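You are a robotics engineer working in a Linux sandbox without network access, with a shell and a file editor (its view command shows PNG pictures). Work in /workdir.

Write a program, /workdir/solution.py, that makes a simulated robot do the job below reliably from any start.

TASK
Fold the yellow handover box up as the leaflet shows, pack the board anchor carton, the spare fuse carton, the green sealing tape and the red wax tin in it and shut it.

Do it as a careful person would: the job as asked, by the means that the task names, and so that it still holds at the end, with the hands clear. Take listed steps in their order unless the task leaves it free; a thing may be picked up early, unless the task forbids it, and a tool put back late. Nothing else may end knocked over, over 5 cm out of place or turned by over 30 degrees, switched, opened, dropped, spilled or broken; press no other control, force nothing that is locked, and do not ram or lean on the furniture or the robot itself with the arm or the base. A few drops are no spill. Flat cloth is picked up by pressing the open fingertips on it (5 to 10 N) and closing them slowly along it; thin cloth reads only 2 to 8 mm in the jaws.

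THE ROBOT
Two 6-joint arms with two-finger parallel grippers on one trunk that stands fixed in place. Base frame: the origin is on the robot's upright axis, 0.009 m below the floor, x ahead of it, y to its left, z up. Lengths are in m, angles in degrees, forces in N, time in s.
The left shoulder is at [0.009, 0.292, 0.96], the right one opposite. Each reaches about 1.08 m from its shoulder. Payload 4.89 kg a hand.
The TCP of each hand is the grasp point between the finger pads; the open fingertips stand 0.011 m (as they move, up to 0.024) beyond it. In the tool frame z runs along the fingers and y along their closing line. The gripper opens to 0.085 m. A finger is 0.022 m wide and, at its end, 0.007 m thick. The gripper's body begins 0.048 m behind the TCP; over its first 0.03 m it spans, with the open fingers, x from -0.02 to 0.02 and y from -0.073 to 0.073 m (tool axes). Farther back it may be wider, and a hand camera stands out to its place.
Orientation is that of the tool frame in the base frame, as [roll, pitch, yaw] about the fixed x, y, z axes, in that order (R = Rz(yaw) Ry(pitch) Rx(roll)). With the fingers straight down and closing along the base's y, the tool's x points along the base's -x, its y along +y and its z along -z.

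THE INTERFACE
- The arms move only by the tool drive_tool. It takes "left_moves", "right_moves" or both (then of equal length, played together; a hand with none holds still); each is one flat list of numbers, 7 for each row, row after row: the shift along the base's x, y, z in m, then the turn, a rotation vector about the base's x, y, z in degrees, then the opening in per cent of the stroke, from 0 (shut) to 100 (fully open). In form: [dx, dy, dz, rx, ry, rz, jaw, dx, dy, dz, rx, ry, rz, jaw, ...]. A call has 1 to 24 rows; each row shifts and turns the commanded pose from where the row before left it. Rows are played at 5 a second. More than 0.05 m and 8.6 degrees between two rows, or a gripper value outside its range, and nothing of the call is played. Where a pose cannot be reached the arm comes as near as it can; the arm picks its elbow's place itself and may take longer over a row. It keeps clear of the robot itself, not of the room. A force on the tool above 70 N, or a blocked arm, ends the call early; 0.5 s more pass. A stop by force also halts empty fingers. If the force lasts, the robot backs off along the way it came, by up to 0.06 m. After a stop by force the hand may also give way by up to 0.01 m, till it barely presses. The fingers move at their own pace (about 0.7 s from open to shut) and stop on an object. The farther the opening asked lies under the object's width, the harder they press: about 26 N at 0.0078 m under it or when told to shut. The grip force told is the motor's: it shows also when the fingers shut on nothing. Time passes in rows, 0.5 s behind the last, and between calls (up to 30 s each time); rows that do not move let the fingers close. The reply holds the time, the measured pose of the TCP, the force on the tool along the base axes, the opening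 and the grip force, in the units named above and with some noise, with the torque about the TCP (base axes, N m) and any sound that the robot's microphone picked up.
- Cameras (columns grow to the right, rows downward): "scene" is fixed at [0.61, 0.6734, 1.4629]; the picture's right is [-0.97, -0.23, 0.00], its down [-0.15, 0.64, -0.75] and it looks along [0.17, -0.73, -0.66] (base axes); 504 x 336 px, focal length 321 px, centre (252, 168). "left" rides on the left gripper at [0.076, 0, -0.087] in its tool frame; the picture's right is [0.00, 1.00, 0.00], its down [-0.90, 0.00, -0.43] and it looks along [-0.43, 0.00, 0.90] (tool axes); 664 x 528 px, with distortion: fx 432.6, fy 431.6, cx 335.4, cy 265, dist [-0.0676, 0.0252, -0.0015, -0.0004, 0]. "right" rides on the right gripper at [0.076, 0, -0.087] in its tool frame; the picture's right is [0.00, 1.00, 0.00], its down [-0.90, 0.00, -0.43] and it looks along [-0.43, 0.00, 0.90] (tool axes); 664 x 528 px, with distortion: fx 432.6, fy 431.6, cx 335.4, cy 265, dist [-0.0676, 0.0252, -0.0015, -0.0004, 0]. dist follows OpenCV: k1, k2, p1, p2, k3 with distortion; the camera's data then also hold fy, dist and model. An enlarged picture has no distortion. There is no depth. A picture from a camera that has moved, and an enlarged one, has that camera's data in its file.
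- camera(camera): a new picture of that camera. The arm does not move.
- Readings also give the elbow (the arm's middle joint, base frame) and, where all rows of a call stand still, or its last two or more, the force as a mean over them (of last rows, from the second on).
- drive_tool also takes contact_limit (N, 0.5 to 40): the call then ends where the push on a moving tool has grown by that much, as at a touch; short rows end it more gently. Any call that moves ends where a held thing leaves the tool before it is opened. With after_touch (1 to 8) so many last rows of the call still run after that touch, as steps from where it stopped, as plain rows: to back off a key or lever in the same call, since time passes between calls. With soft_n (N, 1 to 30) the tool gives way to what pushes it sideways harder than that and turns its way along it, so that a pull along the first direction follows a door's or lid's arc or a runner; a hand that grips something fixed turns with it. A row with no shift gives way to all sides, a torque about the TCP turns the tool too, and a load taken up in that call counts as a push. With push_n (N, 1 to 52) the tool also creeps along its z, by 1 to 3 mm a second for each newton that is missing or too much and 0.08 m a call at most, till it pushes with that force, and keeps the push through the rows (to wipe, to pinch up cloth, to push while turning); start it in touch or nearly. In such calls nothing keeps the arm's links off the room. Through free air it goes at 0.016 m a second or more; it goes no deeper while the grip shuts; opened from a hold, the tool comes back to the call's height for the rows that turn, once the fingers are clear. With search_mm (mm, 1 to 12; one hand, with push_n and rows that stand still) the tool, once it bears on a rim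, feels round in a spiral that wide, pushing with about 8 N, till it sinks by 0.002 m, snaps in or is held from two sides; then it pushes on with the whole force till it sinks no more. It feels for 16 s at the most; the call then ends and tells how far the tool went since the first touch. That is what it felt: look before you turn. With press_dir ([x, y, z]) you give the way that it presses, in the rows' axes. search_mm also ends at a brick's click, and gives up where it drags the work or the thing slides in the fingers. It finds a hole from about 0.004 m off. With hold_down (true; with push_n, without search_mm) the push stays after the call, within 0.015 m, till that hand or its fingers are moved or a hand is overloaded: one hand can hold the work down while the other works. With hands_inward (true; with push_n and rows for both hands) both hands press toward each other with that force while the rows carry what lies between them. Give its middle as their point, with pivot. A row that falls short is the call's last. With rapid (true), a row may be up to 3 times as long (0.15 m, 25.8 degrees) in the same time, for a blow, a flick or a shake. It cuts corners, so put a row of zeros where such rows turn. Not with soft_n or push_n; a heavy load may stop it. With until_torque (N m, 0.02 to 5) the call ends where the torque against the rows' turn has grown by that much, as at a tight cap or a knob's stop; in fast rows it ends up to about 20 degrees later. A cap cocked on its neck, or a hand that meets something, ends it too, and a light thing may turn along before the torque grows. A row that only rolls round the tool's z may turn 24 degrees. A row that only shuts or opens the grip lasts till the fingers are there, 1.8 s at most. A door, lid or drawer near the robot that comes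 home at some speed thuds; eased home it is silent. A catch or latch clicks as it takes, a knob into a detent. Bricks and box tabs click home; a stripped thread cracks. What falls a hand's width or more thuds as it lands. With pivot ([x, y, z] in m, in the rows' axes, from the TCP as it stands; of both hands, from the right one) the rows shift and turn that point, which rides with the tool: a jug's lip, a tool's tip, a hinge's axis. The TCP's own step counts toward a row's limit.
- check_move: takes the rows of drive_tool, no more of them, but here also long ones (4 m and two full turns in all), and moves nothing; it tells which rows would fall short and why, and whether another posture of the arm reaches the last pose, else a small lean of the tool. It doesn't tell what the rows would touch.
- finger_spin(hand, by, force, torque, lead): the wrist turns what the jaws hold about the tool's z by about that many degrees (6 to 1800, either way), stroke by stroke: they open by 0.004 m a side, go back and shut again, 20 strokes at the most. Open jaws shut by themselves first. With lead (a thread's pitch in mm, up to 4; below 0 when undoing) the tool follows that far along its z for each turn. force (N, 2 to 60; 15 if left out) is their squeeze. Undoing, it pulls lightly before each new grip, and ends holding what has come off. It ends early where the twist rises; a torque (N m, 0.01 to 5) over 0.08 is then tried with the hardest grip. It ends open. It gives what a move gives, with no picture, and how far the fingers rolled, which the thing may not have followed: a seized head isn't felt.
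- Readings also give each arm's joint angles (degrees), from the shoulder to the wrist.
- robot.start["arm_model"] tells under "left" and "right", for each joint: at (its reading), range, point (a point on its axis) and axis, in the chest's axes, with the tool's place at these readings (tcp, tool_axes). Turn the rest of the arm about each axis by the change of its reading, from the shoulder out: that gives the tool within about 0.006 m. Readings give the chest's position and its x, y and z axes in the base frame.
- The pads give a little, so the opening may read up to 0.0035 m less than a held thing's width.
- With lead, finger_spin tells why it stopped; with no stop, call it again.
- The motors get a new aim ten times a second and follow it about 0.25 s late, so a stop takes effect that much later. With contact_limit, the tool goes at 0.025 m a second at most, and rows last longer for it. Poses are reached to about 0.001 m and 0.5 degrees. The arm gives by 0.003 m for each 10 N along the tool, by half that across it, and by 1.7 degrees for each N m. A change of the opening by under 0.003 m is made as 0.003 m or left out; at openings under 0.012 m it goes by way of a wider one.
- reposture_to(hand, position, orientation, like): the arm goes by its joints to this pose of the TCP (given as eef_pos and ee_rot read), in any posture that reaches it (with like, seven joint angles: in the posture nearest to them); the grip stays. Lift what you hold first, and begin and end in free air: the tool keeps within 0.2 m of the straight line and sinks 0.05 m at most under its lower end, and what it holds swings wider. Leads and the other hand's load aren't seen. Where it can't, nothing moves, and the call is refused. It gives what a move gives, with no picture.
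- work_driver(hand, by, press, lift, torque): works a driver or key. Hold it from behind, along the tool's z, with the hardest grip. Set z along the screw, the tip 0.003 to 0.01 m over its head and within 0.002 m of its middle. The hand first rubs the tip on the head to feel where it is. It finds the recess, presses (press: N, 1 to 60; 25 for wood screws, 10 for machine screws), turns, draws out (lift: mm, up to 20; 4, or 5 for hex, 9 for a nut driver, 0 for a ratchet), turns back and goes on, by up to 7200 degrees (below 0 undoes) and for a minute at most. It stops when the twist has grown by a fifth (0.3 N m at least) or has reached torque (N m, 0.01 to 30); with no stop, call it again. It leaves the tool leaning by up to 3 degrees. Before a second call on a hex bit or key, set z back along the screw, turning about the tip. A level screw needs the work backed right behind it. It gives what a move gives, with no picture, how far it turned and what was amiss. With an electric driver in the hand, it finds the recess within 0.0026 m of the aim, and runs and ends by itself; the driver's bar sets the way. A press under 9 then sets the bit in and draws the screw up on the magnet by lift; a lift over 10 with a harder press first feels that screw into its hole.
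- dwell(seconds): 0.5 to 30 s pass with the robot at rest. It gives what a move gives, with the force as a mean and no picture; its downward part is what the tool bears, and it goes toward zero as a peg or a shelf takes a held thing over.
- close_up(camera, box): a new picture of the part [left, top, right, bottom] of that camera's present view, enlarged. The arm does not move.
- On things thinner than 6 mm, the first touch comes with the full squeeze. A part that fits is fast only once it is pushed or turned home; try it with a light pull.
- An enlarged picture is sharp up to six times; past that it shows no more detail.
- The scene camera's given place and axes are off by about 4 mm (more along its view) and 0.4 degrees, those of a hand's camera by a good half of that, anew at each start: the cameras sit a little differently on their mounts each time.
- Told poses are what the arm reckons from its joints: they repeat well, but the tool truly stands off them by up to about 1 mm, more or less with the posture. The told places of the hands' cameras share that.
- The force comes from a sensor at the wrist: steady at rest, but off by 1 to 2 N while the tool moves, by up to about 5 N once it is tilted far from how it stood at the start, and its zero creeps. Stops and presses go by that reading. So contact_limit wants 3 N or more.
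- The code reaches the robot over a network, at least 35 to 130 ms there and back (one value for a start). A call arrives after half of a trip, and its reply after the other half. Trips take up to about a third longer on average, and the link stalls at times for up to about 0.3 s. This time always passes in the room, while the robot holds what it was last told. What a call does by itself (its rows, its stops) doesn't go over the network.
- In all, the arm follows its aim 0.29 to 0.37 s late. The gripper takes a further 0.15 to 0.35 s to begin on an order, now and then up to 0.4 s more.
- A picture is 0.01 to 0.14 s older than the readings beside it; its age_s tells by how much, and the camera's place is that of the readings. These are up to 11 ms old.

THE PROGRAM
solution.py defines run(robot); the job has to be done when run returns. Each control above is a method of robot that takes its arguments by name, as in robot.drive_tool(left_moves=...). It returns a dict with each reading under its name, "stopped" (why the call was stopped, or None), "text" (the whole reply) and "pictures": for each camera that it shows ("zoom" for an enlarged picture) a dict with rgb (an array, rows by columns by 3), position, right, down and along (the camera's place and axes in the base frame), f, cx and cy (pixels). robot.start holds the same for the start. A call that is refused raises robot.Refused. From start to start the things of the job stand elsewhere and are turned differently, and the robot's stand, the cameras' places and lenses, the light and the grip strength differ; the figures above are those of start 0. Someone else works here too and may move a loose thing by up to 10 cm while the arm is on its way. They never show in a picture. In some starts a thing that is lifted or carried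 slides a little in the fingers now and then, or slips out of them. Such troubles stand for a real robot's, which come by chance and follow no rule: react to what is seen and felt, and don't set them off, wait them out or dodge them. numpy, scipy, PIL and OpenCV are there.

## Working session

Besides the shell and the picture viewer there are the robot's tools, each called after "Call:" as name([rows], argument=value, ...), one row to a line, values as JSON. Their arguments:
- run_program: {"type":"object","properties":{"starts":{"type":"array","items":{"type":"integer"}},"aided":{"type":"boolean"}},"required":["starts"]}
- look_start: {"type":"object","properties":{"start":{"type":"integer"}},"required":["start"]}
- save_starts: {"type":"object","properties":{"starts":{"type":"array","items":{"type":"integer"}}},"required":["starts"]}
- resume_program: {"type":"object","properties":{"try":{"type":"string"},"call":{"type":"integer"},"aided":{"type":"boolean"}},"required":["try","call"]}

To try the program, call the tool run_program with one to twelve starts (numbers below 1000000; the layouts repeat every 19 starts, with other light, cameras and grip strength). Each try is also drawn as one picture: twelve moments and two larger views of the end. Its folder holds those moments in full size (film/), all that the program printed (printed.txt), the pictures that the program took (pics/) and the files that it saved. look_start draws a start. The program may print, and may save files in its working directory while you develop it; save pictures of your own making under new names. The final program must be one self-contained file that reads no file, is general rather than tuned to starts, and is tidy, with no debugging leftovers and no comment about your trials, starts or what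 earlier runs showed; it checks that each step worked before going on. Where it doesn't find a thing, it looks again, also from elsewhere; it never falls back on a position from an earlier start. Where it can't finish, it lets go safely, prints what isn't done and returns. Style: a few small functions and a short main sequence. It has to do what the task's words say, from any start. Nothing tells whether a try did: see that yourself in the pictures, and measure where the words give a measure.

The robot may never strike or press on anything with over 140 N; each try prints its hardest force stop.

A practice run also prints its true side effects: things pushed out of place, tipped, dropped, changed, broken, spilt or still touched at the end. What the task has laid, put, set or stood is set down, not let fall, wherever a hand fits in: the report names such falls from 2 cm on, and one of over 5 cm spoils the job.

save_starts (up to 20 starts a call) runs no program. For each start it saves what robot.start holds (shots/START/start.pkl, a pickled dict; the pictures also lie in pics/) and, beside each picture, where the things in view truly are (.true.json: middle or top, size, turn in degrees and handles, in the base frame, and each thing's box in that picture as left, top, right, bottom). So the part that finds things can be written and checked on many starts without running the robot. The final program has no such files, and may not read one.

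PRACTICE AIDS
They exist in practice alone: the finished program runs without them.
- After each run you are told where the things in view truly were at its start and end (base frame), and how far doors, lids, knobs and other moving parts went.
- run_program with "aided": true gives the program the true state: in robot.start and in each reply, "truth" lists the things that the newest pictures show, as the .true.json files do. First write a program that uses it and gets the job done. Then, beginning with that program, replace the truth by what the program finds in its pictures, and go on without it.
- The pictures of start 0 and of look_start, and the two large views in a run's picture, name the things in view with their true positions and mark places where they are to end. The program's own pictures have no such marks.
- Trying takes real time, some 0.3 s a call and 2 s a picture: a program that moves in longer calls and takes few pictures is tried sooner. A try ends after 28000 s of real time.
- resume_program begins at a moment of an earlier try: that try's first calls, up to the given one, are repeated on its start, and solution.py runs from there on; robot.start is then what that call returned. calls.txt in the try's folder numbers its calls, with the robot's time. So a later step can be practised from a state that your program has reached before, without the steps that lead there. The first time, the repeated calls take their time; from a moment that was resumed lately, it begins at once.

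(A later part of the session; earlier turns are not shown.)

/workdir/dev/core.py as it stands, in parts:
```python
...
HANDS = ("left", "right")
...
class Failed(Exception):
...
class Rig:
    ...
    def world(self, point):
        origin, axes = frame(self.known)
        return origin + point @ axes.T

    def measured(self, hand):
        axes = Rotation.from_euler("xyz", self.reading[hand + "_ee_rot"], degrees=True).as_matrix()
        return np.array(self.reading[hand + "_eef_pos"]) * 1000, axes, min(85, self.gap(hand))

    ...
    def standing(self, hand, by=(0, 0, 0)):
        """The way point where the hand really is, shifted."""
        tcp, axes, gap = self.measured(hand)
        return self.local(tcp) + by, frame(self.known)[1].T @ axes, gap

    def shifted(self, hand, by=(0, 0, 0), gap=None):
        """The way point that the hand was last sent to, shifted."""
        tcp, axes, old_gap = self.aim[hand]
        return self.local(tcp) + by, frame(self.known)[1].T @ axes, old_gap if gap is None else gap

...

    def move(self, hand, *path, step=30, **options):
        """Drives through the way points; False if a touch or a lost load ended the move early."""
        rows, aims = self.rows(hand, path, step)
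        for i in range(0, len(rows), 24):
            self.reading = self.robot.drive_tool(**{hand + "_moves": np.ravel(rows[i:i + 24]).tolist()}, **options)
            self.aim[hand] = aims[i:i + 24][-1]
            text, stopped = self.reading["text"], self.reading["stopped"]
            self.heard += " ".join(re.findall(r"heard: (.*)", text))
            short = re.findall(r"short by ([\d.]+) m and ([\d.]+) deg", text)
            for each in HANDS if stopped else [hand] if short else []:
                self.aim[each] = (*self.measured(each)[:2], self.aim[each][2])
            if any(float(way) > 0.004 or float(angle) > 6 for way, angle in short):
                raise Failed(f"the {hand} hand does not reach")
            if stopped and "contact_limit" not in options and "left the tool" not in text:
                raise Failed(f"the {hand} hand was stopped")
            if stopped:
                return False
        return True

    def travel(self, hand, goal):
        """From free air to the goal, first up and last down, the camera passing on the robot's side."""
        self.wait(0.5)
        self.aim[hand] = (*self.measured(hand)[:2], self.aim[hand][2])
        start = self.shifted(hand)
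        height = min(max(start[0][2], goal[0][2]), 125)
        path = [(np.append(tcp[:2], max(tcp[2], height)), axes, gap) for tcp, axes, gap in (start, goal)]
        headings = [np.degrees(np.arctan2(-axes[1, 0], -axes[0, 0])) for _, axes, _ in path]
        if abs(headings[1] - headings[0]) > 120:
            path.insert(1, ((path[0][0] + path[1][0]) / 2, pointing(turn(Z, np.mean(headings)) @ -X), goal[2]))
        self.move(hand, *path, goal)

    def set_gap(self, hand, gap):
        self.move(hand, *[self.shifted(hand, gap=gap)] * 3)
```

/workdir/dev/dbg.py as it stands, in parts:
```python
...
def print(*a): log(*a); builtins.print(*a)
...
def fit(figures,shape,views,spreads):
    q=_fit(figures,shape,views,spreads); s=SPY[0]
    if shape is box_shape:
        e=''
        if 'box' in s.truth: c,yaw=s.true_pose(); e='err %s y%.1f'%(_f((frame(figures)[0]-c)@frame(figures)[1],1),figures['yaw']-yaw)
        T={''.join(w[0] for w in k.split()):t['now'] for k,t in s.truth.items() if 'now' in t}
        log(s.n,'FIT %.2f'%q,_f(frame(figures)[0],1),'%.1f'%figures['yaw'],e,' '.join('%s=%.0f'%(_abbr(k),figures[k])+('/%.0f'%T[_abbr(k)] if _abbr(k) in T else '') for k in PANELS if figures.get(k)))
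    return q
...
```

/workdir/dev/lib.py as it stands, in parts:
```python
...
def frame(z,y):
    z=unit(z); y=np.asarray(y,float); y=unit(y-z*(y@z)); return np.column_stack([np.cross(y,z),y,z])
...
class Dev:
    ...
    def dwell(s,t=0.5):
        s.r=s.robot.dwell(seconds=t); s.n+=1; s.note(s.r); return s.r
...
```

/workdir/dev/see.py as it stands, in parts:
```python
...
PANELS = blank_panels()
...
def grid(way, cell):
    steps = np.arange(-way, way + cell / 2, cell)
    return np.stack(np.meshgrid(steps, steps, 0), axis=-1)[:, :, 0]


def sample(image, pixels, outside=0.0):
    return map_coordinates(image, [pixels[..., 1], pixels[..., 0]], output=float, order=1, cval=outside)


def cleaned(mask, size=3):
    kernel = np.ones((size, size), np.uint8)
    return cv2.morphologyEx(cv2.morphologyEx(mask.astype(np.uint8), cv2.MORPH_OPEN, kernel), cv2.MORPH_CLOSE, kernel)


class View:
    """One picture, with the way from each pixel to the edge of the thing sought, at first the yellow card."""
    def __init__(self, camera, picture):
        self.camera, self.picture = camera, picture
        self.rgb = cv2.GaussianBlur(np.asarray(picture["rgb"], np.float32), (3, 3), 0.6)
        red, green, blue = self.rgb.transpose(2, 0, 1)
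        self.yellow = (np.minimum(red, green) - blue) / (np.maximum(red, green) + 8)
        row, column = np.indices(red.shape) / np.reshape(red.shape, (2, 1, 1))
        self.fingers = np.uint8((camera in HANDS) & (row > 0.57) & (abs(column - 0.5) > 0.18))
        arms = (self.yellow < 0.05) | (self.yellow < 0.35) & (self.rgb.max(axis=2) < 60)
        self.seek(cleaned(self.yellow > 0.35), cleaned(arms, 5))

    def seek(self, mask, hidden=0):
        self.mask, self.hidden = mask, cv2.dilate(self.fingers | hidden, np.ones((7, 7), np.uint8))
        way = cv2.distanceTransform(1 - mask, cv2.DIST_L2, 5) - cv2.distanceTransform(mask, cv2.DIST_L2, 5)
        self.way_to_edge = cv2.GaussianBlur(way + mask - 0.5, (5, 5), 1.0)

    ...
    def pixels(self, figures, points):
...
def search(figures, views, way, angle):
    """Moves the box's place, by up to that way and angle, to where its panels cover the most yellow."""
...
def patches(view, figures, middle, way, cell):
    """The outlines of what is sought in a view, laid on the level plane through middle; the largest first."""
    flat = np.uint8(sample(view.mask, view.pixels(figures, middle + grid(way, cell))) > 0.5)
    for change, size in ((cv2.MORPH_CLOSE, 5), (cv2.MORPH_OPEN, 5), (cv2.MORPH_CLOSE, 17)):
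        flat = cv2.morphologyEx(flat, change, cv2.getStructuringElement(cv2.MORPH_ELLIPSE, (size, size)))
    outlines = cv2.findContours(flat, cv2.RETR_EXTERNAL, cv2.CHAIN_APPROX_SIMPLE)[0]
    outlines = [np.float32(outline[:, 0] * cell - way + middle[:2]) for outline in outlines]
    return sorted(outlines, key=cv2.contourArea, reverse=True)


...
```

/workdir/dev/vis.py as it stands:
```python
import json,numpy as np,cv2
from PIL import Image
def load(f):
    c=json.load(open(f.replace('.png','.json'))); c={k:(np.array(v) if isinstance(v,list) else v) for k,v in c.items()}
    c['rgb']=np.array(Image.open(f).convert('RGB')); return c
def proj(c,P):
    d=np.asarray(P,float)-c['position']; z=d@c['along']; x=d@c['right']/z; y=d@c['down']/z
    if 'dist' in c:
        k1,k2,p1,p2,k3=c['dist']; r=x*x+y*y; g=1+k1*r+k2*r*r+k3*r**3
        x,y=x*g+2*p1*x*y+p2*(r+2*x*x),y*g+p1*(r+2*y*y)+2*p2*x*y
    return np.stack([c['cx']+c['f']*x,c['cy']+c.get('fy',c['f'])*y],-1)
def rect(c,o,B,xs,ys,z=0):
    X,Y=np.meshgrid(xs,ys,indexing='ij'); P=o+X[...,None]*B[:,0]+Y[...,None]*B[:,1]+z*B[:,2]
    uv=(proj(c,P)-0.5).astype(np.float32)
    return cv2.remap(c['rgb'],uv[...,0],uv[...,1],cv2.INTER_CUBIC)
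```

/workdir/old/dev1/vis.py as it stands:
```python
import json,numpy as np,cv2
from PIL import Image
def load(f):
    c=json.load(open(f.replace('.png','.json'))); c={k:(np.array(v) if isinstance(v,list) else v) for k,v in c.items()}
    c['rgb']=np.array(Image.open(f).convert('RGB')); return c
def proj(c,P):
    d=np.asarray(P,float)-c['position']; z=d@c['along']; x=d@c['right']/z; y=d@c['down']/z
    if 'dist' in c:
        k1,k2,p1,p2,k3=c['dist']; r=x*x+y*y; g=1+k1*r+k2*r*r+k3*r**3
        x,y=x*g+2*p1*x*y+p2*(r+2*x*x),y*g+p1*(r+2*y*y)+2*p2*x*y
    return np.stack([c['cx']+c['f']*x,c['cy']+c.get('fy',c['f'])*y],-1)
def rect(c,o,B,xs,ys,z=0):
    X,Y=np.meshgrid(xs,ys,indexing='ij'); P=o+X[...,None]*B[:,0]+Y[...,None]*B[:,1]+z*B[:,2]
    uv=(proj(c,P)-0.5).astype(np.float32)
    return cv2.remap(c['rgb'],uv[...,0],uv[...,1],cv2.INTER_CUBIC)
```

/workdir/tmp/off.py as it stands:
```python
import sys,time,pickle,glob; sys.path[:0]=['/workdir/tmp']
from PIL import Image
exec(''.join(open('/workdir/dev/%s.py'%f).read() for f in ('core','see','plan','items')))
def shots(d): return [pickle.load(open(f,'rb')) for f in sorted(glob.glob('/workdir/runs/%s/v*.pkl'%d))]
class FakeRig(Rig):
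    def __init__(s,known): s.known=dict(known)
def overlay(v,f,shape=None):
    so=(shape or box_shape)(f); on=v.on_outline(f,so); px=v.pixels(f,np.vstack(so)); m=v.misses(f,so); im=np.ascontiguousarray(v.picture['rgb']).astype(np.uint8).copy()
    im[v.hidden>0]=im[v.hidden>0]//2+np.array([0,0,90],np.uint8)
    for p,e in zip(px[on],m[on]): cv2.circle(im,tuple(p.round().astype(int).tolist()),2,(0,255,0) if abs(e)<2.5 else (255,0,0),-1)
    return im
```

```bash
cd /workdir && sed -n '/checkpoint turn_ears_in/,/checkpoint roll_front/p' runs/037_start14/log.txt | cut -c1-170; echo; cat runs/031_start7/log.txt | cut -c1-200 | head -40; cat old/dev1/front.py
```

```text
== checkpoint turn_ears_in 200 t=368
202 L 0.2,0.4,72.2 g0.0 F -1.8,1.8,1.9 | -0.5,-0.3,0.4 y-0.1 t0  
203 L 0.5,0.4,16.3 g0.0 F -1.5,1.9,1.9 | -0.5,-0.3,0.4 y-0.1 t0  
204 L 0.4,0.3,5.9 g0.0 F -2.3,1.4,3.3 | -0.3,-0.3,0.1 y-0.2 t0  !! stopped in row 9 (left hand): touch
205 L 0.3,0.3,5.5 g0.0 F -3.3,3.2,16.3 | -0.3,-0.3,0.1 y-0.2 t0  
206 L 0.6,0.6,5.5 g0.0 F -9.0,3.9,37.3 | -0.3,-0.3,0.1 y-0.2 t0  
207 L 0.6,0.6,5.6 g0.0 F -3.8,-0.1,42.1 | -0.1,-0.3,0.1 y-0.2 t0  
208 L 0.5,0.6,5.6 g0.0 F -2.2,0.5,43.8 | -0.1,-0.3,0.1 y-0.2 t0  
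209 L 0.5,0.6,5.6 g0.0 F -1.3,0.5,41.7 | -0.1,-0.3,0.1 y-0.2 t0  
211 FIT 0.92 743.0,0.0,744.2 0.2 err 0.4,0.6,-0.1 y-0.1 rs=91/88 rbe=81/81 rfe=84/81 ls=91/89 lbe=81/81 lfe=81/81
213 R -17.0,-171.3,73.9 g84.6 F 0.2,0.1,-0.3 | -0.4,-0.6,0.1 y0.1 t0  
214 R -16.7,-170.8,10.7 g84.6 F 0.7,-0.1,-0.3 | -0.4,-0.6,0.1 y0.1 t0  
215 R -16.7,-171.3,3.7 g85.4 F -1.8,-0.8,5.7 | -0.4,-0.6,0.1 y0.1 t0  
216 R -16.0,-164.0,3.7 g85.4 F 0.6,-9.2,4.6 | -0.4,-0.6,0.1 y0.1 t0  
217 R -16.1,-164.0,3.8 g85.4 F -0.6,-8.3,3.3 | -0.4,-0.6,0.1 y0.1 t0  
218 R -16.0,-163.5,9.6 g85.4 F 1.0,-9.3,-0.2 | -0.4,-0.4,0.1 y0.1 t0 fw=1 iw=2 wt=2 
219 R -16.1,-161.7,21.0 g85.4 F -0.1,-9.5,0.3 | -0.4,-0.4,0.1 y0.1 t0 fw=3 iw=6 wt=6 
220 R -15.9,-157.9,33.7 g85.4 F 1.7,-8.8,0.8 | -0.4,-0.4,0.1 y0.1 t0 fw=6 iw=10 wt=10 
221 R -16.2,-152.2,45.8 g85.4 F 0.2,-8.0,1.3 | -0.4,-0.2,0.1 y0.2 t0 fw=10 iw=13 wt=14 
222 R -16.3,-145.5,56.1 g85.0 F 1.2,-6.3,1.2 | -0.4,-0.2,0.1 y0.2 t0 fw=13 iw=14 wt=19 
223 R -16.4,-134.7,66.0 g84.6 F 0.2,-0.0,-0.7 | -0.4,-0.2,0.1 y0.2 t0 fw=0 iw=-2 wt=3 
225 R -18.2,-170.7,74.3 g84.6 F 0.3,0.3,-0.1 | -0.4,-0.2,0.1 y0.2 t0  
226 R -18.1,-170.3,11.7 g84.6 F 0.4,0.3,0.1 | -0.4,-0.2,0.1 y0.2 t0  
227 R -18.3,-171.1,3.6 g85.4 F -1.8,-0.8,5.3 | -0.4,-0.2,0.1 y0.2 t0  
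228 R -17.4,-163.6,3.7 g85.4 F -2.4,-11.3,5.2 | -0.4,-0.2,0.1 y0.2 t0  
229 R -17.5,-163.6,3.7 g85.4 F -1.9,-11.8,3.8 | -0.4,-0.2,0.1 y0.2 t0  
230 R -17.2,-163.1,9.8 g85.4 F -0.4,-11.4,0.1 | -0.4,-0.2,0.1 y0.2 t0 iw=1 wt=7 
231 R -17.4,-160.2,21.6 g85.4 F -0.7,-9.4,0.6 | -0.4,-0.0,0.1 y0.2 t0 iw=7 wt=14 
232 R -17.7,-155.8,33.8 g85.4 F 1.3,-8.4,1.8 | -0.4,-0.0,0.1 y0.2 t0 fw=3 iw=11 wt=18 
233 R -17.5,-149.7,45.5 g85.4 F -0.3,-7.7,1.8 | -0.4,-0.0,0.1 y0.2 t0 fw=7 iw=14 wt=22 
234 R -17.7,-142.6,55.0 g85.0 F 0.6,-5.7,1.9 | -0.4,-0.0,0.1 y0.2 t0 fw=9 wt=29 
235 R -17.5,-133.8,64.3 g85.0 F -0.6,-3.5,-0.1 | -0.4,-0.0,0.1 y0.2 t0 fw=13 wt=35 
236 R -17.8,-124.2,71.6 g85.0 F 0.9,-3.3,-0.3 | -0.4,-0.0,0.1 y0.2 t0 fw=16 wt=42 
238 R -17.8,-137.9,87.9 g84.6 F 0.3,0.5,-0.7 | -0.4,-0.0,0.1 y0.2 t0 fw=2 iw=-0 wt=19 
239 R -17.8,-178.6,19.8 g55.0 F 0.2,-0.5,-0.9 | -0.4,-0.0,0.1 y0.2 t0  
240 R -17.9,-122.3,85.0 g55.4 F 0.6,-3.2,-1.2 | -0.4,-0.0,0.1 y0.2 t0 fw=36 iw=7 lfe=82 ls=87 rfe=82 rs=87 wt=36 
241 R -18.3,-148.1,76.6 g3.1 F -1.9,-9.7,4.2 | -0.4,0.2,0.1 y0.2 t0 fw=45 iw=-2 lfe=83 ls=86 rs=86 wt=24 
242 R -18.9,-94.5,93.6 g3.1 F -4.2,-3.8,9.6 | -0.4,0.2,0.1 y0.2 t0 fw=83 lfe=89 ls=85 rfe=89 rs=85 wt=20 
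== checkpoint raise_front 243 t=443
244 R -18.3,-146.1,41.2 g3.1 F -3.0,5.5,14.9 | -0.4,0.2,0.1 y0.2 t0 fw=-0 iw=24 lfe=81 rfe=81 wt=73 
245 wait iw=25 
246 R -18.2,-113.6,87.2 g3.1 F -1.4,-4.4,4.3 | -0.4,0.2,0.1 y0.2 t0 fw=61 iw=6 lfe=85 ls=84 rfe=84 rs=84 wt=36 
247 wait wt=35 
248 R -18.0,-146.3,64.9 g30.0 F 0.2,0.4,-0.3 | -0.4,0.2,0.1 y0.2 t0 fw=24 iw=10 lfe=81 rfe=81 wt=40 
249 R -17.9,-146.3,106.0 g30.0 F -0.1,0.0,-0.4 | -0.4,0.2,0.1 y0.2 t0  
250 R -17.8,-192.1,57.6 g51.5 F 0.7,-0.5,-2.1 | -0.4,0.2,0.1 y0.2 t0  
251 R -17.2,-79.8,60.2 g51.9 F 1.0,-4.2,0.0 | -0.4,0.2,0.1 y0.2 t0 fw=87 iw=14 lfe=89 rfe=89 wt=50 
252 R -17.1,-77.1,53.1 g46.0 F 1.3,-1.6,0.7 | -0.4,0.2,0.1 y0.2 t0 fw=90 iw=17 lfe=96 ls=85 rfe=96 wt=63 
253 R -16.9,-77.8,44.9 g41.0 F 0.7,-0.1,2.4 | -0.4,0.2,0.1 y0.2 t0 fw=88 iw=24 lfe=93 ls=87 rfe=93 rs=87 wt=78 
254 R -16.8,-80.0,37.4 g33.1 F -0.8,-0.6,2.8 | -0.4,0.2,0.1 y0.2 t0 fw=90 iw=23 ls=90 rs=90 wt=97 !! stopped in row 3 (right hand): the held thing left the tool; the comm
255 R -17.6,-83.7,29.3 g26.1 F 0.1,0.4,2.3 | -0.4,0.2,0.1 y0.2 t0 iw=45 lfe=91 rfe=91 wt=98 !! stopped in row 4 (right hand): the held thing left the tool; the commanded 
256 R -17.7,-87.0,21.6 g20.3 F 0.4,3.9,1.0 | -0.4,-0.0,0.1 y0.2 t0 fw=89 iw=63 lfe=90 rfe=90 wt=97 !! stopped in row 4 (right hand): the held thing left the tool; the com
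257 R -17.9,-88.4,21.7 g20.3 F 0.4,18.7,3.7 | -0.8,-1.0,0.1 y0.4 t0 iw=65 wt=96 
258 wait iw=66 
== checkpoint roll_front 258 t=482

174 R 0.0,-92.2,25.6 g14.4 F 1.4,3.1,0.9 | 0,-0,1 y0.0 t0 fw=90 iw=119 lfe=90 ls=88 rs=88 wt=51 
175 L 0.2,0.6,5.3 g0.0 F 0.8,-0.3,3.0 | 0,-1,1 y0.0 t0 wt=50 
176 L -0.5,0.9,73.5 g0.0 F 1.2,0.7,-0.9 | 1,-2,1 y0.0 t0  
177 L 54.5,-101.6,73.8 g0.0 F 1.3,1.1,-0.3 | 1,-2,1 y0.0 t0  
179 snap | 1,-2,1 y0.0 t0 
180 L 55.0,-100.1,58.3 g0.0 F -7.4,5.1,36.9 | 1,-2,2 y0.0 t0 fw=89 iw=94 wt=76 
181 wait | 1,-2,2 y0.0 t0 
== checkpoint pressed 181
182 L 55.1,-100.9,63.7 g0.0 F 1.9,1.1,-0.6 | 1,-1,1 y0.0 t0 iw=100 wt=70 
183 R 0.8,-93.4,25.2 g14.4 F -1.3,0.9,1.3 | 1,-1,1 y0.0 t0  
184 R 0.6,-93.4,24.7 g11.2 F -0.0,-0.1,0.6 | 0,-0,2 y0.0 t0 fw=90 iw=116 wt=60 
185 L 55.2,-100.9,62.4 g0.0 F -0.8,1.4,12.6 | 0,-0,1 y0.0 t0 iw=108 wt=70 
186 L 55.1,-100.9,62.3 g0.0 F -3.0,0.8,23.8 | 0,-0,1 y0.0 t0  
187 L 55.2,-100.8,62.4 g0.0 F -5.1,1.1,34.3 | 0,-0,1 y0.0 t0  
188 L 55.2,-100.7,62.4 g0.0 F -5.4,2.7,44.2 | 0,-0,1 y0.0 t0  
189 L 55.1,-100.7,62.5 g0.0 F -7.7,2.7,55.1 | 0,-0,1 y0.0 t0  
190 L 54.9,-100.7,62.5 g0.0 F -9.6,2.7,65.5 | 1,-0,1 y0.0 t0 iw=107 wt=70 
191 L 54.8,-101.6,63.2 g0.0 F 2.0,1.4,-0.2 | 1,-0,1 y0.0 t0 iw=108 wt=69 
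192 R 0.0,-93.5,25.7 g14.4 F -0.6,0.9,2.7 | 1,-1,1 y0.0 t0 fw=89 iw=105 wt=65 
193 R -0.1,-93.5,25.4 g9.2 F -0.1,0.3,0.0 | 2,1,3 y0.0 t1 fw=90 iw=114 wt=66 
194 L 54.6,-100.7,63.0 g0.0 F -1.0,0.7,14.3 | 2,1,3 y0.0 t1  
195 L 54.9,-100.3,61.9 g0.0 F -2.7,1.3,23.9 | 2,1,3 y0.0 t1 iw=104 ls=89 rs=89 wt=76 
196 L 55.1,-100.5,61.4 g0.0 F -2.6,2.3,31.4 | 2,1,4 y0.0 t1 iw=100 wt=80 heard: click, click
197 L 55.0,-100.3,60.7 g0.0 F -4.4,3.1,41.3 | 2,1,4 y0.0 t1 iw=95 wt=86 
198 L 55.3,-99.4,58.3 g0.0 F -4.5,4.8,47.2 | 2,1,4 y0.0 t2 fw=90 iw=91 l=-1 wt=90 
199 L 55.4,-99.4,58.2 g0.0 F -9.6,5.9,57.3 | 2,1,4 y0.0 t2 iw=89 ls=89 rs=89 wt=92 
200 L 55.1,0.2,87.6 g0.0 F 1.9,0.5,-0.7 | 2,2,4 y0.0 t1  
201 L -39.9,230.8,147.7 g85.2 F 0.1,-0.4,0.3 | 2,1,4 y0.0 t1  
202 R 0.1,-93.7,27.3 g40.0 F -0.3,0.1,-0.1 | 2,1,1 y0.0 t0 l=-0 wt=91 
203 R -0.1,-93.6,126.8 g40.0 F -0.2,0.3,-0.6 | 2,1,1 y0.0 t0  
204 R -40.3,-229.8,157.3 g85.2 F 0.9,0.7,-1.8 | 2,1,1 y0.0 t0  
205 snap | 2,1,1 y0.0 t0 
== checkpoint front 205
FRONT_HINGE = np.array([0, -HALF_Y, CARD / 2])


def inner_wall(wall, top, inner, reach, behind=0.0):
    """A point of the inner wall, for the angles of the front wall's three creases."""
    fold = swing(swing(FRONT_HINGE, -Y, 53.1, wall), -Y, 6.7, wall + top)
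    return swing(fold, -Y, reach, wall + top + inner, behind)


def crease_front(rig):
    def scoop(angle, radius=110, depth=22):
        return pose(swing(FRONT_HINGE, -Y, radius, angle) + depth * leaning[:, 2], leaning, 55, -Y)

    def grip(wall, top, inner, gap=0):
        return pose(inner_wall(wall, top, inner, 28), pointing(-X, Y, wall + top + inner - 90), gap)

    leaning = pointing(-X, -Y, 25)
    pry_up(rig, "right", pointing(-X, -Y, 6), FRONT_HINGE, -Y, 109.5, 45, press=8, give=2.5)
    rig.move("right", scoop(45, 125, 0), scoop(25, 125, 10), scoop(13, 120))
    snap(rig,(0,-150,30),110)
    rig.move("right", *[scoop(a) for a in np.linspace(13, 57, 8)], step=10)
    rig.move("right", grip(51, 7, 7, 20), *[grip(51, 7, 7)] * 5, step=5)
    rig.move("right", grip(25, 10, 35), grip(4, 11, 85), step=8)
    rig.wait(3)
    rig.move("right", grip(35, 5, 60), grip(70, 0, 30), step=8)
    rig.wait(3)
    rig.move("right", grip(37, 0, 48), *[grip(37, 0, 48, 30)] * 3)
    rig.move("right", rig.shifted("right", 40 * Z))


def straddle(inside, outside):
    """Way point with one fingertip on each of two points, astride a corner of the box."""
    span = inside - outside
    out = -np.sign(span[1]) * Y
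    return pose(outside, pointing(-X, out, np.degrees(np.arctan2(span[2], abs(span[1])))), np.linalg.norm(span), out)


def roll_front(rig):
    def outside(z):
        return np.array([0, -HALF_Y - CARD / 2, z])

    span = inner_wall(90, 4, 66, 38, 3) - outside(41)
    tips = [inner_wall(wall, 2, inner, 38, 3) for wall, inner in ((37, 48), (52, 56), (70, 62), (90, 68))]
    tips = [tips[0] + (0, -35, 60), tips[0] + (0, -25, 0), *tips]
    rig.move("right", *[straddle(tip, tip - span) for tip in tips[:2]])
    snap(rig,(0,-110,30),110)
    for tip in tips[2:]: rig.move("right", straddle(tip, tip - span), step=6)
    checkpoint(rig,'over')
    for top, inner, z in ((10, 80, 41), (15, 95, 38), (25, 105, 33), (40, 110, 26), (55, 110, 20), (70, 110, 18)):
        if rig.force("right")[2] > 35:
            raise Failed("the inner wall jams")
        rig.move("right", *[straddle(inner_wall(90, top, inner, 38, 1.4), outside(z))] * 2, step=4)
    rig.move("right", *[rig.shifted("right", gap=0)] * 4)
```

```bash
cd /workdir && cat > tmp/t5.py <<'E'
from off import *
S=shots('037_start7')[-2:]
V=[View(s['camera'],s['picture']) for s in S]; f=dict(S[0]['known'])
sp={"x": 10, "y": 10, "yaw": 3, **{name: 4 for name in PANELS if f.get(name)}}
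print(fit(f,box_shape,V,sp),{k:round(f[k]) for k in sp})
Image.fromarray(np.vstack([np.hstack([overlay(v,f) for v in V]),np.hstack([np.dstack([v.mask*255]*3) for v in V])])).save('/workdir/tmp/m.png')
E
cd tmp && python3 t5.py
```

```text
0.9458689458689459 {'x': 739, 'y': 187, 'yaw': 9, 'far side': 91, 'far back ear': 81, 'far front ear': 83, 'near side': 103, 'near back ear': 81, 'near front ear': 81}
```

View /workdir/tmp/m.png

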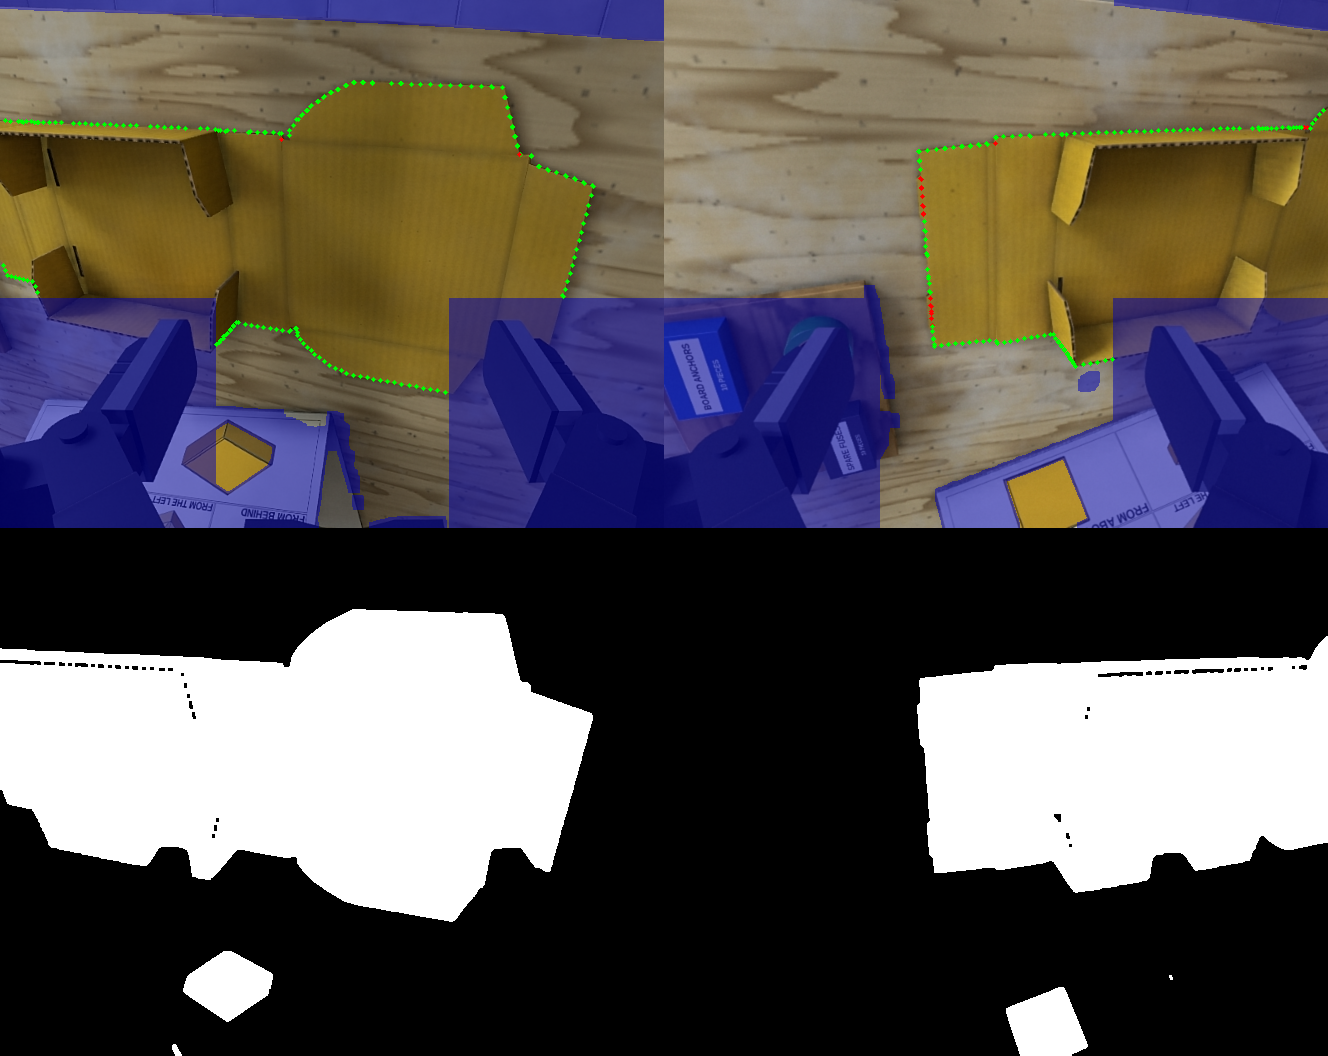

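```bash
cd /workdir && mkdir -p old/dev2 && cp dev/*.py old/dev2/ && rm dev/e?.py dev/x?.py dev/lib.py dev/vis.py && cat > ed.py <<'E'
def sub(f,a,b,n=1):
    p='/workdir/dev/%s.py'%f; s=open(p).read(); assert s.count(a)>=1,(f,a); assert n==0 or s.count(a)==n,(f,a,s.count(a)); open(p,'w').write(s.replace(a,b))
def fn(f,name,new):
    """replace a top-level function or a method by name"""
    import ast
    p='/workdir/dev/%s.py'%f; s=open(p).read(); L=s.split('\n')
    n=[x for x in ast.walk(ast.parse(s)) if isinstance(x,(ast.FunctionDef,ast.ClassDef)) and x.name==name][0]
    a,b=n.lineno-1,n.end_lineno
    if not new.strip():
        while b<len(L) and not L[b].strip(): b+=1
        L[a:b]=[]
    else: L[a:b]=new.strip('\n').split('\n')
    open(p,'w').write('\n'.join(L))
E
python3 - <<'E'
from ed import *
fn('core','rows','''
    def steps(self, hand, goals, step):
        """Cuts the way from the hand's last aim through the goals into steps that one row can make."""
        steps = [self.aim[hand]]
        for p1, r1, g1 in goals:
            p0, r0, g0 = steps[-1]
            spin = Rotation.from_matrix(r1 @ r0.T)
            n = int(max(np.linalg.norm(p1 - p0) / step, np.degrees(spin.magnitude()) / 8)) + 1
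            steps += [(p0 + (p1 - p0) * i / n, Rotation.from_rotvec(spin.as_rotvec() * i / n).as_matrix() @ r0,
                       g0 + (g1 - g0) * i / n) for i in range(1, n + 1)]
        return steps

    def play(self, hand, steps, options):
        rows = [[*(p1 - p0) / 1000, *Rotation.from_matrix(r1 @ r0.T).as_rotvec(degrees=True), np.clip(gap / 0.85, 0, 100)]
                for (p0, r0, _), (p1, r1, gap) in zip(steps, steps[1:])]
        self.note(self.robot.drive_tool(**{hand + "_moves": np.ravel(rows).tolist()}, **options))
        self.aim[hand] = steps[-1]
        short = re.findall(r"short by ([\\d.]+) m and ([\\d.]+) deg", self.reading["text"])
        for each in HANDS if self.reading["stopped"] else [hand] if short else []:
            self.aim_here(each)
        if any(float(way) > 0.004 or float(angle) > 6 for way, angle in short):
            raise Failed(f"the {hand} hand does not reach")
''')
fn('core','move','''
    def move(self, hand, *path, step=30, **options):
        """Drives through the way points; False if a touch that was asked for ended the move early."""
        goals = [(self.world(tcp), frame(self.known)[1] @ axes, gap) for tcp, axes, gap in path]
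        while goals:
            steps = self.steps(hand, goals, step)
            self.play(hand, steps[:25], options)
            goals = steps[25:]
            if self.reading["stopped"]:
                if "contact_limit" in options:
                    return False
                gave_way = re.search(r"row (\\d+).*left the tool", self.reading["text"])
                if not gave_way:
                    raise Failed(f"the {hand} hand was stopped")
                goals = steps[int(gave_way[1]):]
        return True
''')
fn('core','wait','''
    def aim_here(self, hand):
        self.aim[hand] = (*self.measured(hand)[:2], self.aim[hand][2])

    def note(self, reading):
        self.reading = reading
        self.heard += " ".join(re.findall(r"heard: (.*)", reading["text"]))

    def wait(self, seconds):
        self.note(self.robot.dwell(seconds=seconds))
''')
sub('core','''        self.aim[hand] = (*self.measured(hand)[:2], self.aim[hand][2])
        start =''','''        self.aim_here(hand)
        start =''')
fn('core','set_gap','''
    def set_gap(self, hand, gap):
        """Moves only the fingers; a hand that opens first gives up any strain."""
        tcp, axes, _ = self.standing(hand) if gap > self.aim[hand][2] else self.shifted(hand)
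        self.move(hand, (tcp, axes, self.aim[hand][2]), *[(tcp, axes, gap)] * 3)
''')
sub('see','''def cleaned(mask, size=3):
    kernel = np.ones((size, size), np.uint8)
    return cv2.morphologyEx(cv2.morphologyEx(mask.astype(np.uint8), cv2.MORPH_OPEN, kernel), cv2.MORPH_CLOSE, kernel)''','''def cleaned(mask, specks, holes):
    for change, size in ((cv2.MORPH_OPEN, specks), (cv2.MORPH_CLOSE, holes)):
        mask = cv2.morphologyEx(np.uint8(mask), change, cv2.getStructuringElement(cv2.MORPH_ELLIPSE, (size, size)))
    return mask''')
sub('see','self.seek(cleaned(self.yellow > 0.35), cleaned(arms, 5))','self.seek(cleaned(self.yellow > 0.35, 3, 9), cleaned(arms, 7, 5))')
sub('see','''    flat = np.uint8(sample(view.mask, view.pixels(figures, middle + grid(way, cell))) > 0.5)
    for change, size in ((cv2.MORPH_CLOSE, 5), (cv2.MORPH_OPEN, 5), (cv2.MORPH_CLOSE, 17)):
        flat = cv2.morphologyEx(flat, change, cv2.getStructuringElement(cv2.MORPH_ELLIPSE, (size, size)))
''','''    flat = sample(view.mask, view.pixels(figures, middle + grid(way, cell))) > 0.5
    flat = cleaned(cleaned(flat, 1, 5), 5, 17)
''')
E
cd tmp && python3 t5.py; cat t1.py | head -30; grep -h "left the tool" ../runs/*/log.txt | cut -c1-400 | sed 's/.*!!//' | sort | uniq -c | sort -rn | head
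```

```text
0.9447674418604651 {'x': 739, 'y': 187, 'yaw': 9, 'far side': 91, 'far back ear': 81, 'far front ear': 82, 'near side': 98, 'near back ear': 81, 'near front ear': 81}
import sys,time,pickle; sys.path[:0]=['tmp']
from lay import truth
exec(open('dev/core.py').read()+open('dev/see.py').read())
for s in range(38):
    st=pickle.load(open(f'shots/{s}/start.pkl','rb')); b=truth(s)['yellow handover box']
    t=time.time(); v=View('scene',st['pictures']['scene']); f={}; ok=spot_blank(f,v)
    q=fit(f,box_shape,[v],{'x':1})
    print(s,ok,'%.2f'%q,(frame(f)[0]-1000*np.array(b['centre'])).round(),round(f['yaw']-b['yaw'],1),'%.1fs'%(time.time()-t),end=' | ')
print({k:v for k,v in st['pictures']['left'].items() if k!='rgb'})
      3  stopped in row 3 (left hand): the held thing left the tool; the commanded pose is now the measured one
      2  stopped in row 4 (right hand): the held thing left the tool; the commanded pose is now the measured one
      1 168 R 0.3,-92.4,91.9 g23.6 F 0.6,-0.6,-0.9 | 0,0,1 y0.0 t0 fw=68 iw=14 lfe=93 ls=77 rfe=92 rs=78 wt=58 stopped in row 4 (right hand): the held thing left the tool; the commanded pose is now the measured one
      1 162 R 1.4,-87.1,56.3 g39.6 F 0.9,-2.0,4.8 | 1,1,1 y0.0 t0 fw=61 iw=7 lfe=113 ls=84 rfe=109 rs=85 wt=100 stopped in row 6 (right hand): the held thing left the tool; the commanded pose is now the measured one
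      1 159 R -0.3,-74.9,59.7 g37.2 F -0.6,-3.1,3.0 | 0,1,1 y0.0 t0 fw=93 iw=7 ls=84 rfe=130 rs=85 wt=77 stopped in row 4 (right hand): the held thing left the tool; the commanded pose is now the measured one
      1 10 L 88.3,240.8,-3.1 g64.4 F -0.6,-1.3,4.7 | 5,-1,1 y0.0 t0 rlw=9 stopped in row 1 (left hand): the held thing left the tool; the commanded pose is now the measured one
      1  stopped in row 4 (left hand): the held thing left the tool; the commanded pose is now the measured one
      1  stopped in row 3 (right hand): the held thing left the tool; the commanded pose is now the measured one
```

```bash
cd /workdir && sed -n '/checkpoint wings/,$p' runs/034_start7/log.txt | cut -c1-190 | awk 'NR<12 || /checkpoint packed/{p=1} NR==12{p=0} p'; grep -h -A0 heard runs/03[2-4]*/log.txt | cut -c1-200
```

```text
== checkpoint wings 298
299 wait | 0,0,1 y0.0 t0 
300 L -0.0,369.8,72.5 g36.0 F 1.0,0.7,-0.2 | 0,0,1 y0.0 t0  
301 L 0.5,342.1,19.3 g2.8 F 1.9,1.6,0.1 | 0,0,1 y0.0 t0 lf=62 
302 L -0.0,160.1,202.2 g2.8 F -0.2,0.5,2.8 | 0,0,1 y0.0 t0 l=79 lf=46 
303 wait | 0,0,1 y0.0 t0 
304 L -0.4,37.9,242.6 g3.2 F -2.7,2.4,-1.2 | 0,0,1 y0.0 t0 bw=79 iw=96 lbe=89 lf=30 rbe=89 wt=83 the right wrist leant on something, up to 4 N
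305 wait | 0,0,1 y0.0 t0 bw=81
306 L 0.3,141.2,233.5 g30.0 F -0.3,-1.2,0.9 | 0,0,1 y0.0 t0 lbe=85 l=42 lf=50 rbe=85 the right wrist leant on something, up to 4 N
307 L -0.2,99.8,277.0 g30.0 F 0.3,-0.9,0.8 | 0,0,1 y0.0 t0 bw=39 
308 L -0.2,299.8,330.8 g85.2 F 0.1,-0.4,0.2 | 0,0,1 y0.0 t0  
== checkpoint packed 352
353 wait | 0,0,1 y0.0 t0 
354 R -0.0,-90.9,64.1 g0.0 F -1.0,-0.3,1.9 | 0,0,1 y0.0 t0  
355 R -0.3,-91.0,57.2 g0.0 F -4.8,-0.7,18.6 | 0,0,1 y0.0 t0  
356 R -0.2,-91.1,57.0 g0.0 F -6.7,-1.1,25.2 | 0,0,1 y0.0 t0  
357 L -0.5,300.1,330.3 g85.2 F 0.1,-0.0,0.5 | 0,0,1 y0.0 t0  
358 wait | 0,0,1 y0.0 t0 
359 L -0.1,210.7,151.9 g52.0 F 0.6,1.2,-0.1 | 0,0,1 y0.0 t0  
360 L 0.3,190.4,61.8 g52.0 F 1.5,0.9,0.2 | 0,0,1 y0.0 t0  
361 snap | 0,0,1 y0.0 t0 
362 L 0.3,160.9,62.3 g52.0 F 1.3,2.1,-0.4 | 0,0,1 y0.0 t0 bw=42 l=44 
363 L 0.3,134.4,71.4 g52.0 F 1.8,1.6,-0.4 | 0,0,1 y0.0 t0 bw=56 lbe=87 l=48 rbe=87 
364 L -0.4,107.5,73.3 g52.0 F 1.1,1.8,0.1 | 0,0,1 y0.0 t0 bw=67 lbe=88 l=56 rbe=88 
365 L -0.3,81.7,66.9 g52.4 F 2.1,3.4,1.0 | 0,0,1 y0.0 t0 bw=87 lbe=89 llw=95 l=52 rbe=89 rlw=95 
== checkpoint upright 365
366 R 0.0,-91.1,57.7 g0.0 F -2.1,-1.2,11.0 | 0,0,1 y0.0 t0  
367 R -0.2,-111.9,161.6 g0.0 F -1.7,-1.6,3.6 | 1,-5,1 y0.0 t0 bw=82 l=56 
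368 L -1.1,77.5,60.3 g49.6 F 1.6,1.2,0.5 | 1,-5,1 y0.0 t0 bw=85 l=69 
369 R 0.3,-93.5,125.2 g0.0 F -2.4,-0.6,4.1 | 1,-5,1 y0.0 t0 lf=53 
370 R 0.1,-90.1,115.2 g0.0 F -2.2,-2.5,3.8 | -0,-3,1 y0.0 t0 l=70 lf=65 
371 R 0.3,-87.6,112.3 g0.0 F -2.2,-2.7,4.6 | -0,-3,1 y0.0 t0 lf=72 
372 R -0.3,-84.4,109.0 g0.0 F -1.5,-4.3,4.8 | -0,-3,1 y0.0 t0 lf=79 
373 R 0.3,-80.5,106.8 g0.0 F -1.8,-5.0,4.9 | 0,-2,1 y0.0 t0 lf=90 
374 snap | 0,-2,1 y0.0 t0 
375 R -0.2,-84.5,90.7 g0.0 F -1.7,-3.9,4.5 | 0,-2,1 y0.0 t0 bw=86 l=75 lf=92 
376 R -0.1,-87.0,78.5 g0.0 F -1.0,-4.5,5.4 | 0,-1,1 y0.0 t0 l=78 
377 R 0.3,-88.4,63.5 g0.0 F -2.9,-3.2,4.7 | 0,-1,1 y0.0 t0 bw=87 l=83 
378 L -0.7,76.0,54.9 g49.6 F 1.0,4.2,-0.2 | 0,-1,1 y0.0 t0  
379 R 0.1,-138.1,98.4 g0.0 F -1.9,-0.3,2.9 | 0,-2,1 y0.0 t0  
380 L -0.3,75.7,55.1 g49.6 F 0.8,1.7,3.2 | 0,-2,1 y0.0 t0 l=84 
381 L -0.2,74.6,53.0 g47.2 F 1.9,-0.6,4.1 | 0,-2,1 y0.0 t0 l=89 lf=90 
382 L 0.0,74.4,51.6 g47.2 F 0.1,1.4,5.3 | 0,-2,1 y0.0 t0 bw=88 l=93 lf=87 
383 wait | 0,-2,1 y0.0 t0 
384 L -0.7,104.4,149.0 g46.8 F 0.3,0.0,-0.3 | 0,-2,1 y0.0 t0  
385 wait | 0,-2,1 y0.0 t0 
386 L -40.0,230.5,150.9 g85.2 F 0.3,-0.1,0.7 | 0,-2,1 y0.0 t0  
387 wait | 0,-2,1 y0.0 t0 
388 R -39.9,-230.4,150.5 g85.2 F 0.6,0.4,-0.3 | 0,-2,1 y0.0 t0  
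389 snap | 0,-2,1 y0.0 t0 
390 wait | 0,-2,1 y0.0 t0 
391 snap | 0,-2,1 y0.0 t0 
== checkpoint shut 391
```

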